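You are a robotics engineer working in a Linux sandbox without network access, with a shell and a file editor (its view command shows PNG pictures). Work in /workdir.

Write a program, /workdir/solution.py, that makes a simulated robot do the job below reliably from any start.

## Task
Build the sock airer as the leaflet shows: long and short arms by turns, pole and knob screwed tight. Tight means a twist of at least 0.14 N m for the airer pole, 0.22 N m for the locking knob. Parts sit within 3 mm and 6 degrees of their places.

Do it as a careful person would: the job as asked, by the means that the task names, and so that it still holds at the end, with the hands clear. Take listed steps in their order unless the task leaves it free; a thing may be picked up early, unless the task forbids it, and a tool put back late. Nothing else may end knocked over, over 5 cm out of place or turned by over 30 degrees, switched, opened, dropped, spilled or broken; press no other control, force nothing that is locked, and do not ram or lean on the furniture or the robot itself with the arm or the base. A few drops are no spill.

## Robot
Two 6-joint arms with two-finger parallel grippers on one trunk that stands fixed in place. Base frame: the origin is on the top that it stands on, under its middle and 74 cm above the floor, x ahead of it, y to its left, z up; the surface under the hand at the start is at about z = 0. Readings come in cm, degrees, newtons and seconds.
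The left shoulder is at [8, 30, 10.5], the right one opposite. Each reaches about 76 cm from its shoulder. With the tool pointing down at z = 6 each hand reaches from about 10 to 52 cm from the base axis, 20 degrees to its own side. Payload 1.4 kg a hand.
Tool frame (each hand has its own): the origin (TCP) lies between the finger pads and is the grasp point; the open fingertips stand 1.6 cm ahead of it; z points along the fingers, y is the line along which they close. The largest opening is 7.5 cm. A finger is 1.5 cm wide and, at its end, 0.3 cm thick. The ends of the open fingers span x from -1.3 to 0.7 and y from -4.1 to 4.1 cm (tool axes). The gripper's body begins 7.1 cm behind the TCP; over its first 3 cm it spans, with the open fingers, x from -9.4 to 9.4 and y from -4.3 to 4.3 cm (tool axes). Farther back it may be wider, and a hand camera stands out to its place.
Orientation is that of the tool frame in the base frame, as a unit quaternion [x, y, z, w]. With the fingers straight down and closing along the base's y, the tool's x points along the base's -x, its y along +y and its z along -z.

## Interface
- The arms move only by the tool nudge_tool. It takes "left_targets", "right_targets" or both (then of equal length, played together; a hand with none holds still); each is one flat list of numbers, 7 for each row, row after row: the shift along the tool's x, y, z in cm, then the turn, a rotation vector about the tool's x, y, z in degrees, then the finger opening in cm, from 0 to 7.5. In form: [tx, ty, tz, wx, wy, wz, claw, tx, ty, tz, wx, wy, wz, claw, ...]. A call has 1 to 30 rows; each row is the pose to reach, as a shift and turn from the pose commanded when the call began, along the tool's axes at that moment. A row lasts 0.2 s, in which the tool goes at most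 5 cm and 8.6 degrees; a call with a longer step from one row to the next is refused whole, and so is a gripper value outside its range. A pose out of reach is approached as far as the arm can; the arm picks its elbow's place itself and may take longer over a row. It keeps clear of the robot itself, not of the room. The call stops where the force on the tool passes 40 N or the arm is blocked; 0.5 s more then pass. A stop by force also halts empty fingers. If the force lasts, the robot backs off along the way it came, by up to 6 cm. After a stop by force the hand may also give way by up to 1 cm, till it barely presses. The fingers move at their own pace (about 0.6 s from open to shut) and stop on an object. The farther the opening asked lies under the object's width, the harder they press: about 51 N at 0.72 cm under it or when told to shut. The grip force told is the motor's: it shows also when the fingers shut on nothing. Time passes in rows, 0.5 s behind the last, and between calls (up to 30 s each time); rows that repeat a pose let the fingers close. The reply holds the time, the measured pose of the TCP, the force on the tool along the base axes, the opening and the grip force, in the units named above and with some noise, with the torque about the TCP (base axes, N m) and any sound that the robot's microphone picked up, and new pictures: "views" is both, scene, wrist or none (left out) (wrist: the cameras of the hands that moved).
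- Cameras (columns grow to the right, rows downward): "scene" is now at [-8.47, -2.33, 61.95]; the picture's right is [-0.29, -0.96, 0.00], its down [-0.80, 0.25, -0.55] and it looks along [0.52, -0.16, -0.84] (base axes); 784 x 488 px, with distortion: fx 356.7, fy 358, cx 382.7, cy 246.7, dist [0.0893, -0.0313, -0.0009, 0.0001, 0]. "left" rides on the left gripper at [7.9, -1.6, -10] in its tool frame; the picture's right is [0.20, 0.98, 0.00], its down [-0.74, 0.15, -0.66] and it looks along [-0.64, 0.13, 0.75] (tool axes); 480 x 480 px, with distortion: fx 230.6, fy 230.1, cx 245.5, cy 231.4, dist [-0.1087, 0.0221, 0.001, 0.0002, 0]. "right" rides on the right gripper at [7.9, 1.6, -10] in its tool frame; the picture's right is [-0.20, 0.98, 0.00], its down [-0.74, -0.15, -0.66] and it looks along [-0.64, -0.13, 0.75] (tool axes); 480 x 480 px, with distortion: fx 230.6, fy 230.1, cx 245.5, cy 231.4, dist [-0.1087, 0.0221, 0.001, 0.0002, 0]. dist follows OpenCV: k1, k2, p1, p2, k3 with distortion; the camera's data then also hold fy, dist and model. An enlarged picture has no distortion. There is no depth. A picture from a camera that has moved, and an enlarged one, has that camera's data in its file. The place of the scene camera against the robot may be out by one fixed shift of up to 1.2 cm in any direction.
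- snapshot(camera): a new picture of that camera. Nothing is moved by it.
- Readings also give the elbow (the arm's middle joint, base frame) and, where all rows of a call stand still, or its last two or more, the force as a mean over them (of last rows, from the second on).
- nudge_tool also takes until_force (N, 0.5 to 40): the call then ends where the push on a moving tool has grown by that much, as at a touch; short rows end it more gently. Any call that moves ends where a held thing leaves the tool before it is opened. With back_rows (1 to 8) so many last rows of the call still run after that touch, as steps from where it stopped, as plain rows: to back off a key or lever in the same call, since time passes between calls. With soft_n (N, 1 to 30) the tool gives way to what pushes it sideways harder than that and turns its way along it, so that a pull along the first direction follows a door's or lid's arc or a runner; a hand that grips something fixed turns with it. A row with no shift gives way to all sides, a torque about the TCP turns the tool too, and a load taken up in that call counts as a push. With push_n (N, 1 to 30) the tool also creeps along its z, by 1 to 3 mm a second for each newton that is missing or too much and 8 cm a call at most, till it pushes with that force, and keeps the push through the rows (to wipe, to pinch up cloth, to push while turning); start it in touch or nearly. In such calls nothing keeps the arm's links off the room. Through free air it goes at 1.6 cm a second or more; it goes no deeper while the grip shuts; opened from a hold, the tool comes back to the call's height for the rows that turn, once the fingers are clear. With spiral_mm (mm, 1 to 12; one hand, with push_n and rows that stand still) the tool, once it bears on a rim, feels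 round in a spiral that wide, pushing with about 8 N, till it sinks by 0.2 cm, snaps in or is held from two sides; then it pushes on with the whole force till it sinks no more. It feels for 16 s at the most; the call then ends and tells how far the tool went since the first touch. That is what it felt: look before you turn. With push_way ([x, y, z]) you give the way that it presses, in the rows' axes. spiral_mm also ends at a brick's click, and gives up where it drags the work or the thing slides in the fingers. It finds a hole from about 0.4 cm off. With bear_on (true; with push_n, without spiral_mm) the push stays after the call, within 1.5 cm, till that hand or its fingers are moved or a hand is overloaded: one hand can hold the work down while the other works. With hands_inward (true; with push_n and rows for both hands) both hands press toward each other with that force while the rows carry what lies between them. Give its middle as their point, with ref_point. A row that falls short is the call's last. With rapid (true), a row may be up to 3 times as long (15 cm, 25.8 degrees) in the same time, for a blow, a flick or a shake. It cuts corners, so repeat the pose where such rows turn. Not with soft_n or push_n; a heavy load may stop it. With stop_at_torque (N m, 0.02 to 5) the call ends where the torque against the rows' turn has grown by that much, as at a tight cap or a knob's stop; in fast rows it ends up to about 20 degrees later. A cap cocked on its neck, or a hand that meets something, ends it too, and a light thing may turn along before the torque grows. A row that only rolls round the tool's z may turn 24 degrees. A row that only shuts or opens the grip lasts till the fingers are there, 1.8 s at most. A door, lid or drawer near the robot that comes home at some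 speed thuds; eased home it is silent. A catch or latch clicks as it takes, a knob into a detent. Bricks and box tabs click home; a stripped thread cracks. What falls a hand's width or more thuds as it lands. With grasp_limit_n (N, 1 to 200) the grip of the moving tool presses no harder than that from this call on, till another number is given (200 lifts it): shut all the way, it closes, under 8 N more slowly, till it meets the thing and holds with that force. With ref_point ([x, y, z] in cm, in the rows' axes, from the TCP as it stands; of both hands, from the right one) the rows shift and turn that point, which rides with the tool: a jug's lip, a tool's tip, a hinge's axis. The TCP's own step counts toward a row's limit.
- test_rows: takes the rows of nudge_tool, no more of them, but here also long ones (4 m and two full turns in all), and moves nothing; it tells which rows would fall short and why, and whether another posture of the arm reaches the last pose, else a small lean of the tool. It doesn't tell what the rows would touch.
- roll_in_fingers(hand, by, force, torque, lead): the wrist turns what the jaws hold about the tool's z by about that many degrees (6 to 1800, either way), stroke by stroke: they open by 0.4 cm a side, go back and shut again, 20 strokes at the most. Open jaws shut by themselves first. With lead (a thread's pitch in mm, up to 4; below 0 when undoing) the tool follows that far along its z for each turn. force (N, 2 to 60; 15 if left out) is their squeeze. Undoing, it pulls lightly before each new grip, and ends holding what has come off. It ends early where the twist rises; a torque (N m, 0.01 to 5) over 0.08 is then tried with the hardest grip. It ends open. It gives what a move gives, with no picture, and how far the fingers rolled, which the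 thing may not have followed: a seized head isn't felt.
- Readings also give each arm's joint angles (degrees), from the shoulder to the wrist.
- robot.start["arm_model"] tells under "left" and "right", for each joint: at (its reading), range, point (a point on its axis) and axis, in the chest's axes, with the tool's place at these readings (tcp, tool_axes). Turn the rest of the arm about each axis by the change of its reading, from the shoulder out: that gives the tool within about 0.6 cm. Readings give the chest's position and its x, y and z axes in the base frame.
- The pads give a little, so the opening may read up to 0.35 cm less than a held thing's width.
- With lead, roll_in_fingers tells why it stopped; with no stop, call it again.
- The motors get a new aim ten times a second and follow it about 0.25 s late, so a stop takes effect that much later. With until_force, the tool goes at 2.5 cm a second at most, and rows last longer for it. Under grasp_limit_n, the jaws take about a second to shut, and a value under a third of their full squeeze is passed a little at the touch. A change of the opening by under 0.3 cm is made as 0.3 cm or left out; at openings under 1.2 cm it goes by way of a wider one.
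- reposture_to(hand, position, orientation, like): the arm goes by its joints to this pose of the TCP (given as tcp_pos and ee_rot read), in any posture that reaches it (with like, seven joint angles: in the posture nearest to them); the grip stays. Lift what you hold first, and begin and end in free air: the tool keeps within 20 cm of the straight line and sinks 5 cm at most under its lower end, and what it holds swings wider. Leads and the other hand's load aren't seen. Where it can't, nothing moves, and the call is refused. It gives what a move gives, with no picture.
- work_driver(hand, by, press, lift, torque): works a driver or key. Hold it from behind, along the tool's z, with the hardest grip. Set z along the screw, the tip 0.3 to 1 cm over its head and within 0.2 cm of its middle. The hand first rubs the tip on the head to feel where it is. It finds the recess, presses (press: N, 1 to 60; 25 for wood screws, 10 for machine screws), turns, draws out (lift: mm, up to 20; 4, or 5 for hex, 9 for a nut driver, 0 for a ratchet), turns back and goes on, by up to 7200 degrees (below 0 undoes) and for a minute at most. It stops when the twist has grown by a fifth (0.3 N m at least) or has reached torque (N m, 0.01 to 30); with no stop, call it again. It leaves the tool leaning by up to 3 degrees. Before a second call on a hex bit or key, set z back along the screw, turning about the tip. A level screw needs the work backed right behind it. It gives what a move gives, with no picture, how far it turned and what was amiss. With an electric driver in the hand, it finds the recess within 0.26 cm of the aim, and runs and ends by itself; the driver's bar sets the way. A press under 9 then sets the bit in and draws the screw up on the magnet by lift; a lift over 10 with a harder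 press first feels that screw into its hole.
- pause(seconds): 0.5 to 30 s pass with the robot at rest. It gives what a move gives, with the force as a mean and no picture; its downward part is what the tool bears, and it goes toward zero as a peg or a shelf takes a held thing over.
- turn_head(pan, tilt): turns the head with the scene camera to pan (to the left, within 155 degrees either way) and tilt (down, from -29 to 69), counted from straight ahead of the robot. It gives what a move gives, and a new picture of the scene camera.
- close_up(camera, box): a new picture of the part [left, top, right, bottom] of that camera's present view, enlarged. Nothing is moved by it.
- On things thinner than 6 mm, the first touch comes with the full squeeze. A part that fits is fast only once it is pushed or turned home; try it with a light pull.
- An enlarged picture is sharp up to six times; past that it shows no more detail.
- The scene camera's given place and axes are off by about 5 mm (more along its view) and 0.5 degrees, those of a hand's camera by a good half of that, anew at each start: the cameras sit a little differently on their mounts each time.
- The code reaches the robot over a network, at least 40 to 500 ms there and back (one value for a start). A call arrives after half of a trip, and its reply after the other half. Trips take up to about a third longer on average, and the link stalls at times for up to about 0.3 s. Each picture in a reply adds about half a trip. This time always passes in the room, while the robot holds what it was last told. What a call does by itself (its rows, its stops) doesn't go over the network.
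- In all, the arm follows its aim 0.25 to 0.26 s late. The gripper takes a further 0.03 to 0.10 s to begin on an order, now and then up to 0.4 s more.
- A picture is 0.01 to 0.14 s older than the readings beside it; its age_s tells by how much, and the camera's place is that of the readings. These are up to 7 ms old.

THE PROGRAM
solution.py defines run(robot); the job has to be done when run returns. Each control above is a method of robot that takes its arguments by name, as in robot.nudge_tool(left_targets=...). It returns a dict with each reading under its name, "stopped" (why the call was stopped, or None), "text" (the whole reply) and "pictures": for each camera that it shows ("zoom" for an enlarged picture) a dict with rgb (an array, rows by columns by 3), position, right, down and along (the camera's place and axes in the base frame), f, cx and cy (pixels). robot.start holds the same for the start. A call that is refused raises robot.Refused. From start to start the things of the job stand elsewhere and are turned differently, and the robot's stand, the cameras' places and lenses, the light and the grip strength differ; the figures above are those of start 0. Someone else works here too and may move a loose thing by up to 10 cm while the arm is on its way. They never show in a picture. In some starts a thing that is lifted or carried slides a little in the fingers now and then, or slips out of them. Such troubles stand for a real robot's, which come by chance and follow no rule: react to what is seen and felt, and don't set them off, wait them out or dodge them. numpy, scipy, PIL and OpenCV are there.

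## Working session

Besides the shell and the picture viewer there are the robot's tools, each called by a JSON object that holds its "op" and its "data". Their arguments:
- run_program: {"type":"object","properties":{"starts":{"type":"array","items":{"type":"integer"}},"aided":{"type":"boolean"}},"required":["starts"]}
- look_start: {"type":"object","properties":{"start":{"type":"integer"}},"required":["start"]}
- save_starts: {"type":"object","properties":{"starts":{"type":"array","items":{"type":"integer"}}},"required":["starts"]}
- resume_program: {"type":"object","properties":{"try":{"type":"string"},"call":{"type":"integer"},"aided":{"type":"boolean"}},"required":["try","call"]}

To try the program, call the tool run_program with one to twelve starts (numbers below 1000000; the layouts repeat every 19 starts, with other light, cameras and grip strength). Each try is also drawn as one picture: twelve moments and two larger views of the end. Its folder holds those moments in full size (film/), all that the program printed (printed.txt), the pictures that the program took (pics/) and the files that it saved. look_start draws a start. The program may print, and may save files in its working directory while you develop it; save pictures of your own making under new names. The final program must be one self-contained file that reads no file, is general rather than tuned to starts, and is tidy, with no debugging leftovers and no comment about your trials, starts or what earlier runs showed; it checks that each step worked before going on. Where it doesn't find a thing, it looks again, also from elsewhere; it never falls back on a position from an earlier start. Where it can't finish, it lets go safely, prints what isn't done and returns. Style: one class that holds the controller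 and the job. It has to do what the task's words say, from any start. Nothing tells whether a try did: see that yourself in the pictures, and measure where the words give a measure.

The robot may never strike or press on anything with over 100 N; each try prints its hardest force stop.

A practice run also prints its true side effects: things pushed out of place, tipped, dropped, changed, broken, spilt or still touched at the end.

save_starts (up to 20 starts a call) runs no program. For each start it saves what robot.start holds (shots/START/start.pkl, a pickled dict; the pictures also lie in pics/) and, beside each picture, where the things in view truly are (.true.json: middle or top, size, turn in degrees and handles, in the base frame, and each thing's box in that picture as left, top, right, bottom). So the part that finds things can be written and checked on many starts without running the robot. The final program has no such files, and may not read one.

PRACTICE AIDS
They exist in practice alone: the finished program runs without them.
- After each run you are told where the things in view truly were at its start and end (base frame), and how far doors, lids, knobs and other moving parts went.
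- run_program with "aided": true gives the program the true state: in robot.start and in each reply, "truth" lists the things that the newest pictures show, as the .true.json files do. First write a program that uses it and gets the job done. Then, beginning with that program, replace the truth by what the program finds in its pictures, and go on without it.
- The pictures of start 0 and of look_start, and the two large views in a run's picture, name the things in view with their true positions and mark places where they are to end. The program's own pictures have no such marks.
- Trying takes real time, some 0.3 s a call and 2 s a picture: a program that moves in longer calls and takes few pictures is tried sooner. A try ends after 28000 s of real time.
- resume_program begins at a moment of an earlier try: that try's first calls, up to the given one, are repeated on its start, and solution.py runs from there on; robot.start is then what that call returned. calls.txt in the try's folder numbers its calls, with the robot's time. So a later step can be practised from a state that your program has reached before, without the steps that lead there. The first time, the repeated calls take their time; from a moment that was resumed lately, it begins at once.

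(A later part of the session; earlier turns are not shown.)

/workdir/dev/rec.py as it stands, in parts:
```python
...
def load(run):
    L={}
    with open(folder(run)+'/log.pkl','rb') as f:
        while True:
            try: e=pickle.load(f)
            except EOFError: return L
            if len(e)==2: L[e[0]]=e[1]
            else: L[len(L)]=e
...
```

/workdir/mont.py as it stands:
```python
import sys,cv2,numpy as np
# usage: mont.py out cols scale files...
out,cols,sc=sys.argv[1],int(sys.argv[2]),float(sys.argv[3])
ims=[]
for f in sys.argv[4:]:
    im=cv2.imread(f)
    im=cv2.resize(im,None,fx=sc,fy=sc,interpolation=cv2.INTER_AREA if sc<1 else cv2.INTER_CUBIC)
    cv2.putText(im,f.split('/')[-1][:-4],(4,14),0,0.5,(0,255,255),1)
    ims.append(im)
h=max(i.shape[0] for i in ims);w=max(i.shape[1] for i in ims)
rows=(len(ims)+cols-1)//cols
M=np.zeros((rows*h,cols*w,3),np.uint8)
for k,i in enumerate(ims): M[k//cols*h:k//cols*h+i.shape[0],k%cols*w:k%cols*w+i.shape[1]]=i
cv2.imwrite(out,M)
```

{"op": "run_program", "data": {"starts": [100,101,102,103,104,105,106,107,108,109,110,111], "aided": true}}

```text
start 100: the program ran to its end; ended at 884 s after 570 calls; force stops 0; side effects: none; picture: runs/021_start100/film.png
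truly, at the start (base frame, cm): airer hub middle [33.7, -6.6, 1.6], turned -26.0 degrees; long airer arm middle [24.4, 12.6, 3.0], turned 0.0 degrees; long airer arm middle [24.4, 8.2, 3.0], turned 0.0 degrees; long airer arm middle [24.4, 3.8, 3.0], turned 0.0 degrees; long airer arm middle [24.4, -0.6, 3.0], turned 0.0 degrees; short airer arm middle [22.6, -45.4, 3.0], turned 0.0 degrees; short airer arm middle [22.6, -49.8, 3.0], turned 0.0 degrees; short airer arm middle [22.6, -54.2, 3.0], turned 0.0 degrees; short airer arm middle [22.6, -58.6, 3.0], turned 0.0 degrees; hub cover middle [8.7, -10.7, 0.7], turned -91.0 degrees; airer pole middle [42.5, -60.5, 10.4], turned -90.0 degrees; locking knob middle [33.1, -43.2, 1.6], turned 92.0 degrees; leaflet middle [53.4, -18.0, 13.3], turned -92.0 degrees; airer foot middle [28.0, -23.0, 2.3], turned -90.0 degrees
truly, at the end (base frame, cm): airer hub middle [27.8, -23.1, 18.0], turned 5.0 degrees; long airer arm middle [19.4, -23.6, 18.6], turned -177.0 degrees; long airer arm middle [28.3, -31.5, 18.6], turned -87.0 degrees; long airer arm middle [36.2, -22.6, 18.6], turned 3.0 degrees; long airer arm middle [27.3, -14.7, 18.6], turned 93.0 degrees; short airer arm middle [22.8, -18.7, 18.6], turned 138.0 degrees; short airer arm middle [32.7, -27.5, 18.6], turned -42.0 degrees; short airer arm middle [23.4, -28.0, 18.6], turned -132.0 degrees; short airer arm middle [32.2, -18.1, 18.6], turned 48.0 degrees; hub cover middle [27.8, -23.0, 20.4], turned -153.0 degrees; airer pole middle [27.8, -23.1, 12.8], turned 5.0 degrees; locking knob middle [27.8, -23.1, 22.6], turned 36.0 degrees
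The pole took a twist of 0.33 N m.
The knob took a twist of 0.43 N m.
The airer is built.
real 1530 cpu 119

start 101: the program ran to its end; ended at 1012 s after 610 calls; force stops 0; side effects: none; picture: runs/021_start101/film.png
truly, at the start (base frame, cm): airer hub middle [41.7, 25.7, 1.6], turned -17.0 degrees; long airer arm middle [29.4, 17.6, 3.0], turned 0.0 degrees; long airer arm middle [29.4, 13.2, 3.0], turned 0.0 degrees; long airer arm middle [29.4, 8.8, 3.0], turned 0.0 degrees; long airer arm middle [29.4, 4.4, 3.0], turned 0.0 degrees; short airer arm middle [27.6, -40.4, 3.0], turned 0.0 degrees; short airer arm middle [27.6, -44.8, 3.0], turned 0.0 degrees; short airer arm middle [27.6, -49.2, 3.0], turned 0.0 degrees; short airer arm middle [27.6, -53.6, 3.0], turned 0.0 degrees; hub cover middle [18.7, -1.7, 0.7], turned 68.0 degrees; airer pole middle [47.5, -55.5, 10.4], turned -90.0 degrees; locking knob middle [47.5, -44.4, 2.6], turned 70.0 degrees; airer foot middle [33.0, -18.0, 2.3], turned -90.0 degrees
truly, at the end (base frame, cm): airer hub middle [32.8, -18.0, 18.0], turned 55.0 degrees; long airer arm middle [34.1, -26.3, 18.6], turned -82.0 degrees; long airer arm middle [24.6, -19.2, 18.6], turned -171.0 degrees; long airer arm middle [41.1, -16.7, 18.6], turned 9.0 degrees; long airer arm middle [31.6, -9.7, 18.6], turned 99.0 degrees; short airer arm middle [27.5, -14.0, 18.6], turned 144.0 degrees; short airer arm middle [28.9, -23.3, 18.6], turned -127.0 degrees; short airer arm middle [36.8, -12.6, 18.6], turned 53.0 degrees; short airer arm middle [38.2, -21.9, 18.6], turned -37.0 degrees; hub cover middle [32.9, -17.9, 20.4], turned 10.0 degrees; airer pole middle [32.9, -18.0, 12.8], turned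 -30.0 degrees; locking knob middle [32.9, -18.0, 22.6], turned 84.0 degrees
The pole took a twist of 0.27 N m.
The knob took a twist of 0.43 N m.
Not fitted: long 3.
real 1608 cpu 103

start 102: the program ran to its end; ended at 1870 s after 1202 calls; force stops 1, the hardest at 44 N; side effects: none; picture: runs/021_start102/film.png
truly, at the start (base frame, cm): airer hub middle [42.4, -3.1, 1.6], turned -71.0 degrees; long airer arm middle [29.4, 17.6, 3.0], turned 0.0 degrees; long airer arm middle [29.4, 13.2, 3.0], turned 0.0 degrees; long airer arm middle [29.4, 8.8, 3.0], turned 0.0 degrees; long airer arm middle [29.4, 4.4, 3.0], turned 0.0 degrees; short airer arm middle [27.6, -40.4, 3.0], turned 0.0 degrees; short airer arm middle [27.6, -44.8, 3.0], turned 0.0 degrees; short airer arm middle [27.6, -49.2, 3.0], turned 0.0 degrees; short airer arm middle [27.6, -53.6, 3.0], turned 0.0 degrees; hub cover middle [47.7, 13.5, 0.7], turned 171.0 degrees; airer pole middle [47.5, -55.5, 10.4], turned -90.0 degrees; locking knob middle [46.6, -35.0, 1.6], turned 37.0 degrees; airer foot middle [33.0, -18.0, 2.3], turned -90.0 degrees
truly, at the end (base frame, cm): airer hub middle [33.0, -18.1, 18.0], turned 6.0 degrees; long airer arm middle [27.7, -24.6, 18.4], turned -129.0 degrees; long airer arm middle [38.3, -11.6, 18.4], turned 51.0 degrees; long airer arm middle [16.2, -66.8, 1.0], turned -69.0 degrees; long airer arm middle [39.5, -23.4, 18.4], turned -39.0 degrees; short airer arm middle [32.3, -11.5, 18.5], turned 96.0 degrees; short airer arm middle [39.6, -17.5, 18.5], turned 6.0 degrees; short airer arm middle [26.4, -18.8, 18.5], turned -174.0 degrees; short airer arm middle [17.4, -61.8, 0.5], turned -55.0 degrees; hub cover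 middle [50.6, 14.5, 0.7], turned -175.0 degrees; airer pole middle [33.0, -18.1, 12.8], turned 11.0 degrees; locking knob middle [46.6, -35.0, 1.6], turned 37.0 degrees
The pole took a twist of 0.39 N m.
Setback: the right hand missed the cover.
Setback: the long 3 doesn't go in.
Setback: neither hand can take the long 2.
Setback: the long 1 isn't where it was.
Setback: the long 2 doesn't go in.
Setback: the long 2 doesn't go in.
Setback: the long 2 doesn't go in.
Setback: the long 2 and its place don't look as they should.
Setback: the right arm was stopped in row 4 (right hand): the force on the tool passed its limit at 44 N (the 
Setback: the left hand can't reach that far.
Setback: the long 2 isn't where it was.
Setback: the left hand can't reach that far.
Setback: the left hand can't reach that far.
Setback: the left hand can't reach that far.
Not fitted: long 2, long 3, long 4, short 2, short 3, short 4, cover, knob.
real 3180 cpu 347

start 103: the program ran to its end; ended at 1072 s after 605 calls; force stops 0; side effects: none; picture: runs/021_start103/film.png
truly, at the start (base frame, cm): airer hub middle [47.9, -21.8, 1.6], turned -177.0 degrees; long airer arm middle [29.4, 7.6, 3.0], turned 0.0 degrees; long airer arm middle [29.4, 3.2, 3.0], turned 0.0 degrees; long airer arm middle [29.4, -1.2, 3.0], turned 0.0 degrees; long airer arm middle [29.4, -5.6, 3.0], turned 0.0 degrees; short airer arm middle [27.6, -50.4, 3.0], turned 0.0 degrees; short airer arm middle [27.6, -54.8, 3.0], turned 0.0 degrees; short airer arm middle [27.6, -59.2, 3.0], turned 0.0 degrees; short airer arm middle [27.6, -63.6, 3.0], turned 0.0 degrees; hub cover middle [50.0, 2.4, 0.7], turned 124.0 degrees; airer pole middle [47.5, -65.5, 10.4], turned -90.0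 degrees; locking knob middle [50.8, -60.4, 2.6], turned -82.0 degrees; airer foot middle [33.0, -28.0, 2.3], turned -90.0 degrees
truly, at the end (base frame, cm): airer hub middle [33.0, -28.0, 18.0], turned -58.0 degrees; long airer arm middle [24.9, -25.7, 18.6], turned 164.0 degrees; long airer arm middle [30.7, -36.0, 18.6], turned -106.0 degrees; long airer arm middle [35.1, -19.8, 18.6], turned 75.0 degrees; long airer arm middle [41.1, -30.0, 18.6], turned -14.0 degrees; short airer arm middle [29.7, -22.2, 18.6], turned 119.0 degrees; short airer arm middle [27.2, -31.2, 18.6], turned -152.0 degrees; short airer arm middle [38.7, -24.6, 18.6], turned 31.0 degrees; short airer arm middle [36.3, -33.7, 18.6], turned -60.0 degrees; hub cover middle [33.0, -28.0, 20.4], turned 87.0 degrees; airer pole middle [33.0, -28.0, 12.8], turned -20.0 degrees; locking knob middle [33.0, -28.0, 22.6], turned -72.0 degrees
The pole took a twist of 0.28 N m.
The knob took a twist of 0.47 N m.
Not fitted: long 3.
real 1761 cpu 98

start 104: the program ran to its end; ended at 1172 s after 707 calls; force stops 0; side effects: none; picture: runs/021_start104/film.png
truly, at the start (base frame, cm): airer hub middle [20.2, 15.7, 1.6], turned 176.0 degrees; long airer arm middle [29.4, 7.6, 3.0], turned 0.0 degrees; long airer arm middle [29.4, 3.2, 3.0], turned 0.0 degrees; long airer arm middle [29.4, -1.2, 3.0], turned 0.0 degrees; long airer arm middle [29.4, -5.6, 3.0], turned 0.0 degrees; short airer arm middle [27.6, -50.4, 3.0], turned 0.0 degrees; short airer arm middle [27.6, -54.8, 3.0], turned 0.0 degrees; short airer arm middle [27.6, -59.2, 3.0], turned 0.0 degrees; short airer arm middle [27.6, -63.6, 3.0], turned 0.0 degrees; hub cover middle [33.2, -14.5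, 0.7], turned 94.0 degrees; airer pole middle [47.5, -65.5, 10.4], turned -90.0 degrees; locking knob middle [38.5, -54.9, 1.6], turned 31.0 degrees; airer foot middle [33.0, -28.0, 2.3], turned -90.0 degrees; leaflet middle [58.7, -14.7, 13.3], turned -87.0 degrees
truly, at the end (base frame, cm): airer hub middle [33.0, -28.0, 18.0], turned 73.0 degrees; long airer arm middle [40.4, -24.0, 18.4], turned 28.0 degrees; long airer arm middle [29.0, -20.6, 18.4], turned 118.0 degrees; long airer arm middle [25.5, -31.9, 18.4], turned -152.0 degrees; long airer arm middle [36.8, -35.4, 18.4], turned -62.0 degrees; short airer arm middle [13.4, -14.9, 1.0], turned 27.0 degrees; short airer arm middle [39.3, -30.0, 18.5], turned -17.0 degrees; short airer arm middle [30.9, -34.3, 18.5], turned -107.0 degrees; short airer arm middle [26.6, -26.0, 18.5], turned 163.0 degrees; hub cover middle [34.5, -16.9, 0.7], turned 93.0 degrees; airer pole middle [33.0, -28.0, 12.8], turned 9.0 degrees; locking knob middle [38.5, -54.9, 1.6], turned 31.0 degrees
The pole took a twist of 0.32 N m.
Setback: the right hand missed the cover.
Setback: the long 3 isn't where it was.
Setback: the long 3 doesn't go in.
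Setback: the left hand can't reach that far.
Setback: the left hand can't reach that far.
Setback: the left hand can't reach that far.
Setback: the left hand can't reach that far.
Setback: the left hand can't reach that far.
Setback: the left hand can't reach that far.
Setback: the left hand can't reach that far.
Not fitted: long 3, long 4, short 4, cover, knob.
real 1856 cpu 177

start 105: the program ran to its end; ended at 1423 s after 1055 calls; force stops 0; side effects: none; picture: runs/021_start105/film.png
truly, at the start (base frame, cm): airer hub middle [50.8, 15.0, 1.6], turned -21.0 degrees; long airer arm middle [29.4, 17.6, 3.0], turned 0.0 degrees; long airer arm middle [29.4, 13.2, 3.0], turned 0.0 degrees; long airer arm middle [29.4, 8.8, 3.0], turned 0.0 degrees; long airer arm middle [29.4, 4.4, 3.0], turned 0.0 degrees; short airer arm middle [27.6, -40.4, 3.0], turned 0.0 degrees; short airer arm middle [27.6, -44.8, 3.0], turned 0.0 degrees; short airer arm middle [27.6, -49.2, 3.0], turned 0.0 degrees; short airer arm middle [27.6, -53.6, 3.0], turned 0.0 degrees; hub cover middle [36.9, -1.3, 0.7], turned 10.0 degrees; airer pole middle [47.5, -55.5, 10.4], turned -90.0 degrees; locking knob middle [50.5, -44.1, 2.6], turned 47.0 degrees; airer foot middle [33.0, -18.0, 2.3], turned -90.0 degrees
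truly, at the end (base frame, cm): airer hub middle [32.9, -18.1, 18.0], turned -148.0 degrees; long airer arm middle [24.7, -16.3, 18.4], turned 167.0 degrees; long airer arm middle [41.1, -20.0, 18.4], turned -13.0 degrees; long airer arm middle [15.2, -8.5, 1.6], turned -115.0 degrees; short airer arm middle [31.5, 28.3, 0.5], turned -59.0 degrees; short airer arm middle [36.4, -23.8, 18.5], turned -58.0 degrees; short airer arm middle [38.5, -14.6, 18.5], turned 32.0 degrees; short airer arm middle [27.3, -21.7, 18.5], turned -148.0 degrees; hub cover middle [39.2, -3.3, 0.7], turned 12.0 degrees; airer pole middle [32.9, -18.1, 12.8], turned 10.0 degrees; locking knob middle [50.5, -44.1, 2.6], turned 47.0 degrees
The pole took a twist of 0.29 N m.
Setback: the right hand missed the long 3.
Setback: the right hand missed the cover.
Setback: the long 3 doesn't go in.
Setback: the long 3 doesn't go in.
Setback: the long 3 isn't where it was.
Setback: the long 2 doesn't go in.
Setback: the left hand can't reach that far.
Setback: the long 2 isn't in the right hand as it was.
Setback: the long 2 isn't where it was.
Setback: the long 2 doesn't go home.
Setback: the long 2 isn't in the right hand as it was.
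Not fitted: long 2, long 3, long 4, short 1, short 2, short 3, short 4, cover, knob.
real 2599 cpu 261

start 106: the program ran to its end; ended at 1352 s after 889 calls; force stops 0; side effects: airer long on the floor; picture: runs/021_start106/film.png
truly, at the start (base frame, cm): airer hub middle [54.6, 17.5, 1.6], turned -70.0 degrees; long airer arm middle [29.4, 17.6, 3.0], turned 0.0 degrees; long airer arm middle [29.4, 13.2, 3.0], turned 0.0 degrees; long airer arm middle [29.4, 8.8, 3.0], turned 0.0 degrees; long airer arm middle [29.4, 4.4, 3.0], turned 0.0 degrees; short airer arm middle [27.6, -40.4, 3.0], turned 0.0 degrees; short airer arm middle [27.6, -44.8, 3.0], turned 0.0 degrees; short airer arm middle [27.6, -49.2, 3.0], turned 0.0 degrees; short airer arm middle [27.6, -53.6, 3.0], turned 0.0 degrees; hub cover middle [43.3, 1.8, 0.7], turned 48.0 degrees; airer pole middle [47.5, -55.5, 10.4], turned -90.0 degrees; locking knob middle [45.4, -42.3, 2.6], turned 139.0 degrees; airer foot middle [33.0, -18.0, 2.3], turned -90.0 degrees
truly, at the end (base frame, cm): airer hub middle [33.0, -18.0, 18.0], turned -123.0 degrees; long airer arm middle [-7.6, -61.0, -72.4], turned 64.0 degrees; long airer arm middle [15.2, -6.5, 1.0], turned -112.0 degrees; long airer arm middle [37.7, -11.0, 18.4], turned 57.0 degrees; long airer arm middle [28.4, -25.0, 18.4], turned -123.0 degrees; short airer arm middle [39.6, -16.6, 18.5], turned 12.0 degrees; short airer arm middle [31.9, -11.4, 18.5], turned 99.0 degrees; short airer arm middle [34.4, -24.5, 18.5], turned -78.0 degrees; hub cover middle [46.2, 1.9, 0.7], turned 70.0 degrees; airer pole middle [33.0, -18.0, 12.8], turned 8.0 degrees; locking knob middle [45.4, -42.3, 2.6],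 turned 139.0 degrees
The pole took a twist of 0.33 N m.
Setback: the right hand missed the cover.
Setback: the long 3 isn't where it was.
Setback: the long 3 doesn't go in.
Setback: the long 3 isn't in the left hand as it was.
Setback: the long 3 doesn't go in.
Setback: the left hand missed the long 2.
Setback: the left hand missed the long 2.
Setback: the left hand missed the long 2.
Setback: the left hand missed the long 2.
Setback: the left hand missed the long 2.
Not fitted: long 2, long 3, long 4, short 1, cover, knob.
real 2186 cpu 243

start 107: the program ran to its end; ended at 1894 s after 946 calls; force stops 0; side effects: none; picture: runs/021_start107/film.png
truly, at the start (base frame, cm): airer hub middle [45.9, 9.9, 1.6], turned 0.0 degrees; long airer arm middle [24.4, 12.6, 3.0], turned 0.0 degrees; long airer arm middle [24.4, 8.2, 3.0], turned 0.0 degrees; long airer arm middle [24.4, 3.8, 3.0], turned 0.0 degrees; long airer arm middle [24.4, -0.6, 3.0], turned 0.0 degrees; short airer arm middle [22.6, -45.4, 3.0], turned 0.0 degrees; short airer arm middle [22.6, -49.8, 3.0], turned 0.0 degrees; short airer arm middle [22.6, -54.2, 3.0], turned 0.0 degrees; short airer arm middle [22.6, -58.6, 3.0], turned 0.0 degrees; hub cover middle [32.1, 18.4, 0.7], turned 169.0 degrees; airer pole middle [42.5, -60.5, 10.4], turned -90.0 degrees; locking knob middle [33.6, -39.7, 1.6], turned -121.0 degrees; leaflet middle [53.6, -20.2, 13.3], turned -98.0 degrees; airer foot middle [28.0, -23.0, 2.3], turned -90.0 degrees
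truly, at the end (base frame, cm): airer hub middle [45.9, 9.9, 1.6], turned 0.0 degrees; long airer arm middle [24.4, 12.6, 3.0], turned 0.0 degrees; long airer arm middle [24.4, 8.2, 3.0], turned 0.0 degrees; long airer arm middle [24.4, 3.8, 3.0], turned 0.0 degrees; long airer arm middle [24.4, -0.6, 3.0], turned 0.0 degrees; short airer arm middle [22.6, -45.4, 3.0], turned 0.0 degrees; short airer arm middle [22.6, -49.8, 3.0], turned 0.0 degrees; short airer arm middle [15.3, -54.2, 2.3], turned 13.0 degrees; short airer arm middle [22.6, -58.7, 3.0], turned 0.0 degrees; hub cover middle [32.1, 18.4, 0.7], turned 169.0 degrees; airer pole middle [19.9, 30.2, 1.3], turned 118.0 degrees; locking knob middle [33.6, -39.7, 1.6], turned -121.0 degrees
Setback: the right arm was stopped in row 7 (right hand): the held thing left the tool; the commanded pose is 
Setback: the right arm was stopped in row 6 (right hand): the held thing left the tool; the commanded pose is 
Setback: the pole can't be got into the right hold.
Setback: the pole can't be got into the right hold.
Setback: the pole can't be got into the right hold.
Setback: the pole can't be got into the right hold.
Setback: the pole can't be got into the right hold.
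Setback: the pole can't be got into the right hold.
Setback: the pole can't be got into the right hold.
Setback: the pole can't be got into the right hold.
Not fitted: pole, hub, long 1, long 2, long 3, long 4, short 1, short 2, short 3, short 4, cover, knob.
real 2916 cpu 348

start 108: the program ran to its end; ended at 2383 s after 490 calls; force stops 0; side effects: airer hub on the floor; picture: runs/021_start108/film.png
truly, at the start (base frame, cm): airer hub middle [23.0, 27.2, 1.6], turned 173.0 degrees; long airer arm middle [29.4, 17.6, 3.0], turned 0.0 degrees; long airer arm middle [29.4, 13.2, 3.0], turned 0.0 degrees; long airer arm middle [29.4, 8.8, 3.0], turned 0.0 degrees; long airer arm middle [29.4, 4.4, 3.0], turned 0.0 degrees; short airer arm middle [27.6, -40.4, 3.0], turned 0.0 degrees; short airer arm middle [27.6, -44.8, 3.0], turned 0.0 degrees; short airer arm middle [27.6, -49.2, 3.0], turned 0.0 degrees; short airer arm middle [27.6, -53.6, 3.0], turned 0.0 degrees; hub cover middle [41.8, -3.2, 0.7], turned -14.0 degrees; airer pole middle [47.5, -55.5, 10.4], turned -90.0 degrees; locking knob middle [34.0, -43.5, 1.5], turned 55.0 degrees; airer foot middle [33.0, -18.0, 2.3], turned -90.0 degrees
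truly, at the end (base frame, cm): long airer arm middle [29.4, 17.5, 3.0], turned 0.0 degrees; long airer arm middle [29.4, 13.2, 3.0], turned 0.0 degrees; long airer arm middle [29.4, 8.8, 3.0], turned 0.0 degrees; long airer arm middle [29.4, 4.4, 3.0], turned 0.0 degrees; short airer arm middle [27.6, -40.4, 3.0], turned 0.0 degrees; short airer arm middle [27.6, -44.8, 3.0], turned 0.0 degrees; short airer arm middle [27.6, -49.2, 3.0], turned 0.0 degrees; hub cover middle [41.8, -3.2, 0.7], turned -14.0 degrees; airer pole middle [33.0, -18.0, 12.8], turned 13.0 degrees; locking knob middle [34.0, -43.5, 1.5], turned 55.0 degrees
The pole took a twist of 0.30 N m.
Setback: the right arm was stopped in row 5 (right hand): the held thing left the tool; the commanded pose is 
Setback: the right arm was stopped in row 6 (right hand): the held thing left the tool; the commanded pose is 
Setback: the left hand can't reach that far.
Setback: the left hand can't reach that far.
Setback: the left hand can't reach that far.
Setback: the left hand can't reach that far.
Setback: the left hand can't reach that far.
Setback: the left hand can't reach that far.
Setback: the left hand can't reach that far.
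Setback: the left hand can't reach that far.
Not fitted: hub, long 1, long 2, long 3, long 4, short 1, short 2, short 3, short 4, cover, knob.
real 3763 cpu 1840

start 109: the program ran to its end; ended at 1139 s after 722 calls; force stops 1, the hardest at 45 N; side effects: none; picture: runs/021_start109/film.png
truly, at the start (base frame, cm): airer hub middle [42.4, 6.5, 1.6], turned -67.0 degrees; long airer arm middle [29.4, 17.6, 3.0], turned 0.0 degrees; long airer arm middle [29.4, 13.2, 3.0], turned 0.0 degrees; long airer arm middle [29.4, 8.8, 3.0], turned 0.0 degrees; long airer arm middle [29.4, 4.4, 3.0], turned 0.0 degrees; short airer arm middle [27.6, -40.4, 3.0], turned 0.0 degrees; short airer arm middle [27.6, -44.8, 3.0], turned 0.0 degrees; short airer arm middle [27.6, -49.2, 3.0], turned 0.0 degrees; short airer arm middle [27.6, -53.6, 3.0], turned 0.0 degrees; hub cover middle [35.0, 27.2, 0.7], turned -168.0 degrees; airer pole middle [47.5, -55.5, 10.4], turned -90.0 degrees; locking knob middle [39.0, -34.8, 1.6], turned -172.0 degrees; airer foot middle [33.0, -18.0, 2.3], turned -90.0 degrees
truly, at the end (base frame, cm): airer hub middle [34.1, -18.2, 18.0], turned 15.0 degrees; long airer arm middle [38.3, -11.0, 18.4], turned 60.0 degrees; long airer arm middle [41.3, -22.5, 18.4], turned -30.0 degrees; long airer arm middle [29.9, -25.5, 18.4], turned -121.0 degrees; long airer arm middle [26.8, -14.0, 18.4], turned 150.0 degrees; short airer arm middle [27.7, -19.9, 18.5], turned -166.0 degrees; short airer arm middle [35.8, -24.6, 18.5], turned -76.0 degrees; short airer arm middle [32.4, -11.8, 18.5], turned 104.0 degrees; hub cover middle [35.8, 28.6, 0.7], turned -153.0 degrees; airer pole middle [34.1, -18.2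, 12.8], turned 0.0 degrees; locking knob middle [39.0, -34.8, 1.6], turned -172.0 degrees
The pole took a twist of 0.27 N m.
Setback: the long 3 doesn't sit right.
Setback: the right hand missed the cover.
Setback: the long 1 and its place don't look as they should.
Setback: the right arm was stopped in row 10 (right hand): the force on the tool passed its limit at 45 N (the
Setback: the left hand can't reach that far.
Setback: the left hand can't reach that far.
Setback: the left hand can't reach that far.
Setback: the left hand can't reach that far.
Setback: the left hand can't reach that far.
Setback: the left hand can't reach that far.
Setback: the left hand can't reach that far.
Not fitted: long 1, long 3, long 4, short 2, short 3, cover, knob.
real 1731 cpu 160

start 110: the program ran to its end; ended at 1197 s after 635 calls; force stops 0; side effects: none; picture: runs/021_start110/film.png
truly, at the start (base frame, cm): airer hub middle [32.6, 19.8, 1.6], turned -153.0 degrees; long airer arm middle [24.4, 12.6, 3.0], turned 0.0 degrees; long airer arm middle [24.4, 8.2, 3.0], turned 0.0 degrees; long airer arm middle [24.4, 3.8, 3.0], turned 0.0 degrees; long airer arm middle [24.4, -0.6, 3.0], turned 0.0 degrees; short airer arm middle [22.6, -45.4, 3.0], turned 0.0 degrees; short airer arm middle [22.6, -49.8, 3.0], turned 0.0 degrees; short airer arm middle [22.6, -54.2, 3.0], turned 0.0 degrees; short airer arm middle [22.6, -58.6, 3.0], turned 0.0 degrees; hub cover middle [33.5, -9.0, 0.7], turned -15.0 degrees; airer pole middle [42.5, -60.5, 10.4], turned -90.0 degrees; locking knob middle [35.4, -39.0, 1.6], turned 8.0 degrees; airer foot middle [28.0, -23.0, 2.3], turned -90.0 degrees; leaflet middle [58.2, -17.0, 13.3], turned -88.0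 degrees
truly, at the end (base frame, cm): airer hub middle [27.9, -23.0, 18.0], turned -87.0 degrees; long airer arm middle [36.3, -22.8, 18.6], turned 1.0 degrees; long airer arm middle [28.1, -31.4, 18.6], turned -89.0 degrees; long airer arm middle [19.6, -23.2, 18.6], turned -179.0 degrees; long airer arm middle [27.7, -14.6, 18.6], turned 91.0 degrees; short airer arm middle [23.1, -18.4, 18.6], turned 136.0 degrees; short airer arm middle [32.5, -18.2, 18.6], turned 47.0 degrees; short airer arm middle [32.7, -27.6, 18.6], turned -44.0 degrees; short airer arm middle [23.3, -27.8, 18.6], turned -134.0 degrees; hub cover middle [28.0, -22.9, 20.4], turned -155.0 degrees; airer pole middle [28.0, -23.0, 12.8], turned 21.0 degrees; locking knob middle [28.0, -23.0, 22.6], turned -63.0 degrees
The pole took a twist of 0.29 N m.
Setback: the hub isn't where it was.
The knob took a twist of 0.42 N m.
The airer is built.
real 1843 cpu 132

start 111: the program ran to its end; ended at 1133 s after 684 calls; force stops 0; side effects: none; picture: runs/021_start111/film.png
truly, at the start (base frame, cm): airer hub middle [42.6, 14.6, 1.6], turned 119.0 degrees; long airer arm middle [29.4, 7.6, 3.0], turned 0.0 degrees; long airer arm middle [29.4, 3.2, 3.0], turned 0.0 degrees; long airer arm middle [29.4, -1.2, 3.0], turned 0.0 degrees; long airer arm middle [29.4, -5.6, 3.0], turned 0.0 degrees; short airer arm middle [27.6, -50.4, 3.0], turned 0.0 degrees; short airer arm middle [27.6, -54.8, 3.0], turned 0.0 degrees; short airer arm middle [27.6, -59.2, 3.0], turned 0.0 degrees; short airer arm middle [27.6, -63.6, 3.0], turned 0.0 degrees; hub cover middle [42.6, -13.9, 0.7], turned 1.0 degrees; airer pole middle [47.5, -65.5, 10.4], turned -90.0 degrees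; locking knob middle [38.8, -40.6, 1.6], turned 152.0 degrees; airer foot middle [33.0, -28.0, 2.3], turned -90.0 degrees; leaflet middle [63.3, -29.0, 13.3], turned -91.0 degrees
truly, at the end (base frame, cm): airer hub middle [32.9, -28.0, 18.0], turned -142.0 degrees; long airer arm middle [24.6, -27.0, 18.4], turned 173.0 degrees; long airer arm middle [31.9, -36.3, 18.4], turned -97.0 degrees; long airer arm middle [41.3, -29.0, 18.4], turned -7.0 degrees; long airer arm middle [33.9, -19.7, 18.4], turned 83.0 degrees; short airer arm middle [28.8, -22.8, 18.5], turned 128.0 degrees; short airer arm middle [27.7, -32.1, 18.5], turned -142.0 degrees; short airer arm middle [37.0, -33.2, 18.5], turned -52.0 degrees; short airer arm middle [38.1, -23.9, 18.5], turned 38.0 degrees; hub cover middle [32.9, -28.0, 20.5], turned 68.0 degrees; airer pole middle [32.9, -28.0, 12.8], turned 6.0 degrees; locking knob middle [20.7, -41.5, 1.6], turned -155.0 degrees
The pole took a twist of 0.27 N m.
Setback: the long 4 isn't in the left hand as it was.
Setback: the right hand missed the knob.
Setback: the right hand missed the knob.
Setback: the right hand missed the knob.
Setback: the right hand missed the knob.
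Setback: the right hand missed the knob.
Setback: the right hand missed the knob.
Setback: the right hand missed the knob.
Setback: the right hand missed the knob.
Setback: the right hand missed the knob.
Setback: the right hand missed the knob.
Not fitted: knob.
real 1598 cpu 117
```

```bash
cd /workdir; for k in 104 106; do echo == $k; awk '/PRINT The short 4 is fitted/{f=1} f{print; n++} n>48{exit}' runs/021_start$k/dev.txt | cut -c1-220; done
```

```text
== 104
PRINT The short 4 is fitted.
[387] fit scene x6.1 foot:0.98 sur 0.2
[389] fit scene x5.6 long1:0.93 sur 0.8
[390] fit scene x6.1 long2:1.00 sur 1.2
[391] fit scene x6.1 long3:0.98 sur 1.4
[392] fit scene x6.1 long4:0.94 sur 0.8
[393] fit scene x6.0 short1:0.97 sur 1.0
[394] fit scene x6.1 short2:0.97 sur 0.8
[395] fit scene x6.0 short3:0.98 sur 0.6
[396] fit scene x6.1 short4:0.96 sur 1.3
[397] fit scene x6.0 cover:0.90 sur 0.5
[398] fit scene x6.0 knob:0.99 sur 0.2
== checkpoint cover call 398 t=687.5
-- pick cover right from None mid [ 33.1 -14.3   0.6] lean 0 low -0.1 x [ 1. -0.  0.] hold [-0.7  0.4  2. ] tilt 40 proper
[402] fit right x4.5 cover:0.86 sur 1.5
[404] fit right x3.6 cover:0.84 sur 2.4
[407] at cover right dev [-0.21  0.17  0.04] [-0.1 -0.6  0.3] sd 0.07 F[-1.7, -0.1, 6.1] Tz -0.06 o5.53 g0.1 
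PRINT Setback: the right hand missed the cover.
== RECOVER the right hand missed the cover
== checkpoint rec408 call 408 t=721.1
[413] fit scene x6.1 foot:0.98 sur 0.1
[415] fit scene x5.6 long1:0.94 sur 0.4
[416] fit scene x6.0 long2:0.99 sur 0.3
[417] fit scene x6.1 long3:0.98 sur 0.7
[418] fit scene x6.0 long4:0.95 sur 0.3
[419] fit scene x6.0 short1:0.97 sur 0.4
[420] fit scene x6.1 short2:0.97 sur 0.1
[421] fit scene x6.1 short3:0.98 sur 0.4
[422] fit scene x6.0 short4:0.95 sur 0.3
[423] fit scene x6.0 cover:0.11 sur 1.7
[424] fit scene x6.0 knob:0.98 sur 0.1
   TRUE hub cover [34.5, -16.9, 0.7] 93.0 0 [0.0, 1.3]
   missing ['cover'] done 9
== checkpoint long 3 call 425 t=737.2
[428] fit right x2.2 short3:0.94 hub:0.78 pole:0.65 long1:0.91 long2:0.97 long4:0.98 short1:0.98 short2:0.95 short4:0.78 sur 5.1
[429] fit scene x6.0 short3:0.97 hub:0.76 pole:0.80 long1:0.99 long2:1.00 long4:1.00 short1:0.97 short2:0.96 short4:0.77 sur 3.8
[429] watch short 3 off [-0.05  0.08  0.07] [2.  2.1 0.1] sd 0.03 F[3.1, 0.3, 1.6] Tz 0.09 o2.74 g0.1 
[435] fit right x2.2 short3:0.68 hub:0.73 pole:0.68 long1:0.94 long2:0.99 long4:1.00 short1:0.96 short2:0.96 short4:0.93 sur 3.8
[436] fit scene x6.1 short3:0.97 hub:0.80 pole:0.79 long1:1.00 long2:0.65 long4:0.98 short1:0.99 short2:0.96 short4:0.83 sur 5.1
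[436] watch short 3 off [-0.06  0.08  0.07] [1.5 1.9 0.5] sd 0.02 F[0.6, 0.2, -1.7] Tz -0.01 o2.65 g0.0 
-- pick long 3 right from None mid [ 41.4 -28.9  18.2] lean 2 low 16.5 x [ 0.99 -0.11 -0.03] hold [ 4.1  0.  -0.1] tilt 35 proper
[438] fit right x3.0 long3:0.00 sur 2.9
[439] fit right x2.4 long3:0.47 sur 1.0
PRINT Setback: the long 3 isn't where it was.
== RECOVER the long 3 isn't where it was
== checkpoint rec439 call 439 t=772.3
[443] fit scene x6.1 foot:0.98 sur 0.1
[445] fit scene x6.0 long1:0.97 sur 1.2
[446] fit scene x6.1 long2:0.99 sur 0.7
== 106
PRINT The short 4 is fitted.
[394] fit scene x5.5 foot:0.98 sur 0.3
[396] fit scene x5.0 long1:0.95 sur 1.1
[397] fit scene x6.1 long2:0.98 sur 1.3
[398] fit scene x5.7 long3:0.97 sur 1.9
[399] fit scene x6.0 long4:0.98 sur 0.7
[400] fit scene x6.0 short1:0.94 sur 1.1
[401] fit scene x6.0 short2:0.97 sur 0.5
[402] fit scene x6.0 short3:0.98 sur 1.1
[403] fit scene x6.0 short4:0.96 sur 1.0
[404] fit scene x6.1 cover:0.85 sur 0.3
[405] fit scene x6.1 knob:0.99 sur 0.2
== checkpoint cover call 405 t=581.8
-- pick cover right from None mid [43.8  1.9  0.6] lean 0 low -0.0 x [ 1. -0.  0.] hold [-0.7  0.   2.1] tilt 35 proper
[409] fit right x4.5 cover:0.86 sur 1.2
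[411] fit right x3.6 cover:0.82 sur 3.1
[413] at cover right dev [-0.11  0.06 -0.01] [-0.4 -0.4 -0. ] sd 0.06 F[0.8, 2.8, 2.5] Tz -0.06 o5.51 g0.5 
PRINT Setback: the right hand missed the cover.
== RECOVER the right hand missed the cover
== checkpoint rec414 call 414 t=608.5
[421] fit scene x5.4 foot:0.98 sur 0.2
[423] fit scene x5.0 long1:0.95 sur 0.3
[424] fit scene x6.1 long2:0.96 sur 0.6
[425] fit scene x5.7 long3:0.96 sur 1.0
[426] fit scene x6.1 long4:0.97 sur 0.1
[427] fit scene x6.0 short1:0.92 sur 0.3
[428] fit scene x6.0 short2:0.98 sur 0.1
[429] fit scene x6.0 short3:0.98 sur 0.7
[430] fit scene x6.0 short4:0.95 sur 0.2
[431] fit scene x6.0 cover:0.10 sur 1.8
[432] fit scene x6.1 knob:0.99 sur 0.1
   TRUE hub cover [46.2, 1.9, 0.7] 70.0 0 [0.0, 1.3]
   missing ['cover'] done 9
== checkpoint long 3 call 433 t=625.5
[436] fit right x2.2 short3:0.91 hub:0.78 pole:0.66 long1:1.00 long2:0.96 long4:0.93 short1:0.95 short2:0.95 short4:0.99 sur 5.6
[437] fit scene x6.0 short3:0.82 hub:0.73 pole:0.71 long1:0.98 long2:0.97 long4:1.00 short1:0.98 short2:1.00 short4:0.68 sur 4.1
[437] watch short 3 off [-0.04  0.08  0.08] [ 1.9  2.1 -0. ] sd 0.03 F[2.2, -0.2, 0.3] Tz 0.1 o2.59 g0.1 
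[443] fit right x2.2 short3:0.72 hub:0.72 pole:0.64 long1:0.98 long2:0.97 long4:1.00 short1:0.71 short2:0.96 short4:0.92 sur 3.6
[444] fit scene x6.0 short3:0.83 hub:0.79 pole:0.76 long1:0.99 long2:0.75 long4:0.96 short1:0.98 short2:0.68 short4:0.91 sur 4.8
[444] watch short 3 off [-0.04  0.06  0.06] [1.3 1.9 0.2] sd 0.02 F[1.2, 0.0, -2.3] Tz 0.01 o2.59 g0.0 
-- pick long 3 right from None mid [ 42.1 -16.6  18.1] lean 1 low 16.3 x [ 0.98  0.18 -0.02] hold [ 4.1  0.  -0.1] tilt 30 proper
[446] fit right x2.9 long3:0.35 sur 3.9
[447] fit right x2.3 long3:0.42 sur 1.5
PRINT Setback: the long 3 isn't where it was.
== RECOVER the long 3 isn't where it was
== checkpoint rec447 call 447 t=652.0
[453] fit scene x5.5 foot:0.98 sur 0.2
[455] fit scene x4.8 long1:0.96 sur 1.9
[456] fit scene x6.1 long2:0.99 sur 0.3
```

```bash
cd /workdir; cat > /tmp/calls.py <<'E'
import sys; sys.path.insert(0,'/workdir/dev')
import rec,numpy as np
L=rec.load(sys.argv[1]); a,b=int(sys.argv[2]),int(sys.argv[3])
for n in range(a,b+1):
    if n not in L: continue
    name,kw,r,f=L[n]
    if isinstance(r,str): print(n,name,'REFUSED',r); continue
    if name!='nudge_tool': print(n,name,kw,list(f.values())[0].split('/')[-1] if f else ''); continue
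    h='left' if 'left_targets' in kw else 'right'; t=np.array(kw[h+'_targets']).reshape(-1,7)
    print(n,h[0],len(t),'rows',t[-1].round(1).tolist(),{k:v for k,v in kw.items() if 'targets' not in k} or '','tcp',r[h+'_tcp_pos'],'F',r[h+'_contact_force'],'o',r[h+'_opening'],'g',r[h+'_grip_force'],(r['stopped'] or '')[:150],*[l for l in r['text'].split('\n') if 'sound' in l or 'hear' in l])
E
python3 /tmp/calls.py 021_start104 399 412; python3 /tmp/calls.py 021_start106 408 416; grep -h -A4 "pick cover right" runs/021_start1{00,01,03,10,11,02,05,09}/dev.txt | grep -E "pick|at cover|shut|Setback" | cut -c1-200; python3 mont.py /tmp/m.png 4 0.8 runs/021_start104/ov/040{2,4}.jpg runs/021_start106/ov/04{09,11}.jpg
```

```text
399 r 1 rows [0.0, 0.0, 0.0, 0.0, 0.0, 0.0, 5.5]  tcp [-9.23, -66.71, 17.37] F [1.4, 3.9, -1.6] o 5.53 g 0.1 
400 r 30 rows [59.8, 24.3, -32.3, -58.0, -2.4, -59.8, 5.5]  tcp [36.64, -11.7, 25.55] F [0.9, -1.1, -1.9] o 5.53 g 0.1 
401 r 10 rows [15.8, -10.3, 6.2, 17.6, 2.5, -14.8, 5.5]  tcp [27.83, -11.74, 7.94] F [0.2, -0.3, 0.9] o 5.53 g 0.0 
402 close_up {'camera': 'right', 'box': [196, 104, 298, 184]} 0402_zoom.png
403 r 6 rows [-0.0, 0.2, 4.9, 0.4, -0.8, -0.3, 5.5]  tcp [30.72, -13.05, 4.19] F [-0.8, 1.1, 2.1] o 5.53 g 0.0 
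404 close_up {'camera': 'right', 'box': [180, 122, 308, 214]} 0404_zoom.png
405 r 4 rows [0.0, -0.1, 3.1, -0.2, 0.1, -0.4, 5.5]  tcp [32.53, -14.16, 1.91] F [-1.1, 1.5, 6.7] o 5.53 g 0.0 
406 r 1 rows [0.2, -0.1, -0.0, 0.2, 0.6, -0.6, 5.5]  tcp [32.59, -14.14, 1.89] F [-3.5, -2.3, 5.7] o 5.53 g 0.1 
407 r 1 rows [0.3, -0.1, -0.1, -0.1, 0.6, -0.4, 5.5]  tcp [32.56, -14.1, 1.88] F [-1.7, -0.1, 6.1] o 5.53 g 0.1 
408 r 1 rows [0, 0, 0, 0, 0, 0, 0] {'grasp_limit_n': 40} tcp [32.56, -14.19, 1.94] F [0.4, 1.5, 5.5] o 0.0 g 1.6 
409 r 1 rows [0.0, 0.0, 0.0, 0.0, 0.0, 0.0, 5.5]  tcp [32.82, -13.85, 1.99] F [-0.4, 4.7, 5.5] o 5.51 g 0.0 
410 r 4 rows [0.1, -0.3, -5.0, 0.9, 0.0, -0.7, 5.5]  tcp [29.05, -12.91, 5.22] F [-1.8, -4.5, -1.4] o 5.53 g 0.0 
411 r 30 rows [-14.1, -56.8, -2.3, 32.2, 13.3, 56.3, 5.5]  tcp [12.44, -67.34, 19.57] F [-1.2, 5.0, -2.6] o 5.53 g 0.1 
412 r 8 rows [1.5, -22.3, 2.4, 8.3, 6.0, 17.5, 5.5]  tcp [-9.88, -66.46, 17.28] F [2.8, 6.5, -4.8] o 5.53 g 0.0 
408 r 16 rows [32.9, 18.3, -12.5, -14.3, 14.4, -28.7, 5.5]  tcp [38.16, 2.02, 9.02] F [0.1, -1.1, 1.3] o 5.51 g 0.0 
409 close_up {'camera': 'right', 'box': [189, 96, 292, 176]} 0409_zoom.png
410 r 6 rows [0.4, 0.0, 5.1, 0.6, 0.0, -0.2, 5.5]  tcp [40.63, 2.0, 4.31] F [-4.6, -6.1, -0.9] o 5.51 g 0.1 
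411 close_up {'camera': 'right', 'box': [180, 125, 309, 219]} 0411_zoom.png
412 r 4 rows [-0.3, 0.1, 2.9, -0.7, -0.2, -0.4, 5.5]  tcp [42.61, 2.15, 2.31] F [-4.2, -4.5, 2.0] o 5.51 g 0.0 
413 r 1 rows [0.1, -0.0, 0.1, -0.2, 0.3, -0.3, 5.5]  tcp [42.63, 2.19, 2.23] F [0.8, 2.8, 2.5] o 5.51 g 0.5 
414 r 1 rows [0, 0, 0, 0, 0, 0, 0] {'grasp_limit_n': 40} tcp [42.66, 2.26, 2.13] F [-3.4, -3.5, 0.1] o 0.0 g 2.0 
415 l 1 rows [0.0, 0.0, 0.0, 0.0, 0.0, 0.0, 7.5]  tcp [33.13, 33.25, 19.09] F [-1.1, -0.1, -1.2] o 7.51 g 0.1 
416 l 1 rows [-0.0, 0.0, -0.0, 0.0, 0.0, -0.0, 7.5]  tcp [33.13, 33.25, 19.09] F [-0.9, -0.9, -2.3] o 7.51 g 0.0 
-- pick cover right from None mid [  9.1 -10.1   0.5] lean 0 low -0.1 x [ 1. -0.  0.] hold [-0.4 -0.6  2.1] tilt 35 proper
[393] at cover right dev [-0.03  0.01 -0.04] [ 0.  -0.4  0. ] sd 0.07 F[-1.6, -0.2, 1.9] Tz -0.02 o5.53 g0.1 
-- pick cover right from None mid [18.5 -2.   0.5] lean 0 low -0.1 x [ 1. -0.  0.] hold [-0.4 -0.6  2.1] tilt 35 proper
[425] at cover right dev [-0.21  0.1   0.01] [-0.1 -0.6 -0.2] sd 0.07 F[0.9, 3.6, 2.0] Tz -0.01 o5.51 g0.1 
[426] shut cover right dev [-0.21  0.01  0.  ] [-0.  -0.6 -0.3] sd 0.07 F[0.5, 3.7, 2.3] Tz 0.0 o2.86 g36.7 
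-- pick cover right from None mid [50.1  1.2  0.6] lean 0 low -0.0 x [ 1. -0.  0.] hold [-0.8 -0.2  2. ] tilt 40 proper
[421] at cover right dev [-0.13  0.1  -0.  ] [ 0.4 -0.1  0.2] sd 0.06 F[-3.2, -1.7, 1.3] Tz -0.04 o5.51 g0.0 
[422] shut cover right dev [-0.28  0.16  0.1 ] [-0.2 -0.3  0. ] sd 0.06 F[-0.1, 1.4, 2.2] Tz -0.01 o2.75 g35.1 
-- pick cover right from None mid [16.  18.9  0.6] lean 0 low -0.0 x [ 0.21 -0.98 -0.  ] hold [ 0.5 -0.5  2.1] tilt 35 proper
[450] at cover right dev [-0.08  0.01 -0.1 ] [ 0.4  0.1 -0. ] sd 0.06 F[-1.6, -6.0, 0.5] Tz -0.04 o5.52 g0.1 
[451] shut cover right dev [-0.18  0.07 -0.02] [-0.3 -0.1 -0.2] sd 0.06 F[-1.0, 0.1, 0.4] Tz 0.0 o2.81 g32.7 
-- pick cover right from None mid [ 43.  -13.4   0.6] lean 0 low -0.1 x [ 1.   -0.    0.01] hold [-0.2  0.1  2.3] tilt 10 
[457] at cover right dev [-0.1  -0.01  0.03] [0.2 0.  0.3] sd 0.06 F[-0.8, 0.9, 1.9] Tz -0.04 o5.52 g0.0 
[458] shut cover right dev [-0.14 -0.1   0.1 ] [0.1 0.1 0.2] sd 0.06 F[-1.4, -0.8, 1.9] Tz -0.03 o2.83 g39.8 
-- pick cover right from None mid [ 43.4 -11.2   0.6] lean 0 low 0.0 x [ 0.89  0.46 -0.  ] hold [-0.2  0.7  2.1] tilt 35 proper
[471] at cover right dev [-0.15  0.05  0.04] [ 0.3 -0.1 -0.2] sd 0.06 F[-2.4, -0.5, 3.2] Tz -0.06 o5.54 g0.1 
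[472] shut cover right dev [-0.21 -0.02  0.06] [ 0.3 -0.3 -0.3] sd 0.06 F[3.0, 2.9, 5.2] Tz -0.04 o2.79 g40.0 
-- pick cover right from None mid [46.9 13.6  0.6] lean 0 low -0.1 x [ 1. -0.  0.] hold [-0.8 -0.2  2. ] tilt 40 proper
[406] at cover right dev [-0.02  0.05  0.06] [-0.2 -0.  -0.1] sd 0.06 F[6.4, 9.0, 1.2] Tz -0.1 o5.5 g0.1 
PRINT Setback: the right hand missed the cover.
-- pick cover right from None mid [37.4 -1.8  0.5] lean 0 low -0.1 x [ 1. -0.  0.] hold [-0.6  0.6  2. ] tilt 40 proper
[428] at cover right dev [-0.05 -0.    0.  ] [ 0.1 -0.2 -0.1] sd 0.06 F[0.7, 2.0, 3.0] Tz 0.03 o5.52 g0.0 
PRINT Setback: the right hand missed the cover.
-- pick cover right from None mid [34.9 27.7  0.6] lean 0 low -0.0 x [ 1. -0.  0.] hold [-0.4 -0.7  2. ] tilt 40 proper
[473] at cover right dev [0.14 0.03 0.07] [-0.   0.2  0.1] sd 0.07 F[4.4, 8.6, -0.5] Tz -0.02 o5.51 g0.1 
PRINT Setback: the right hand missed the cover.
```

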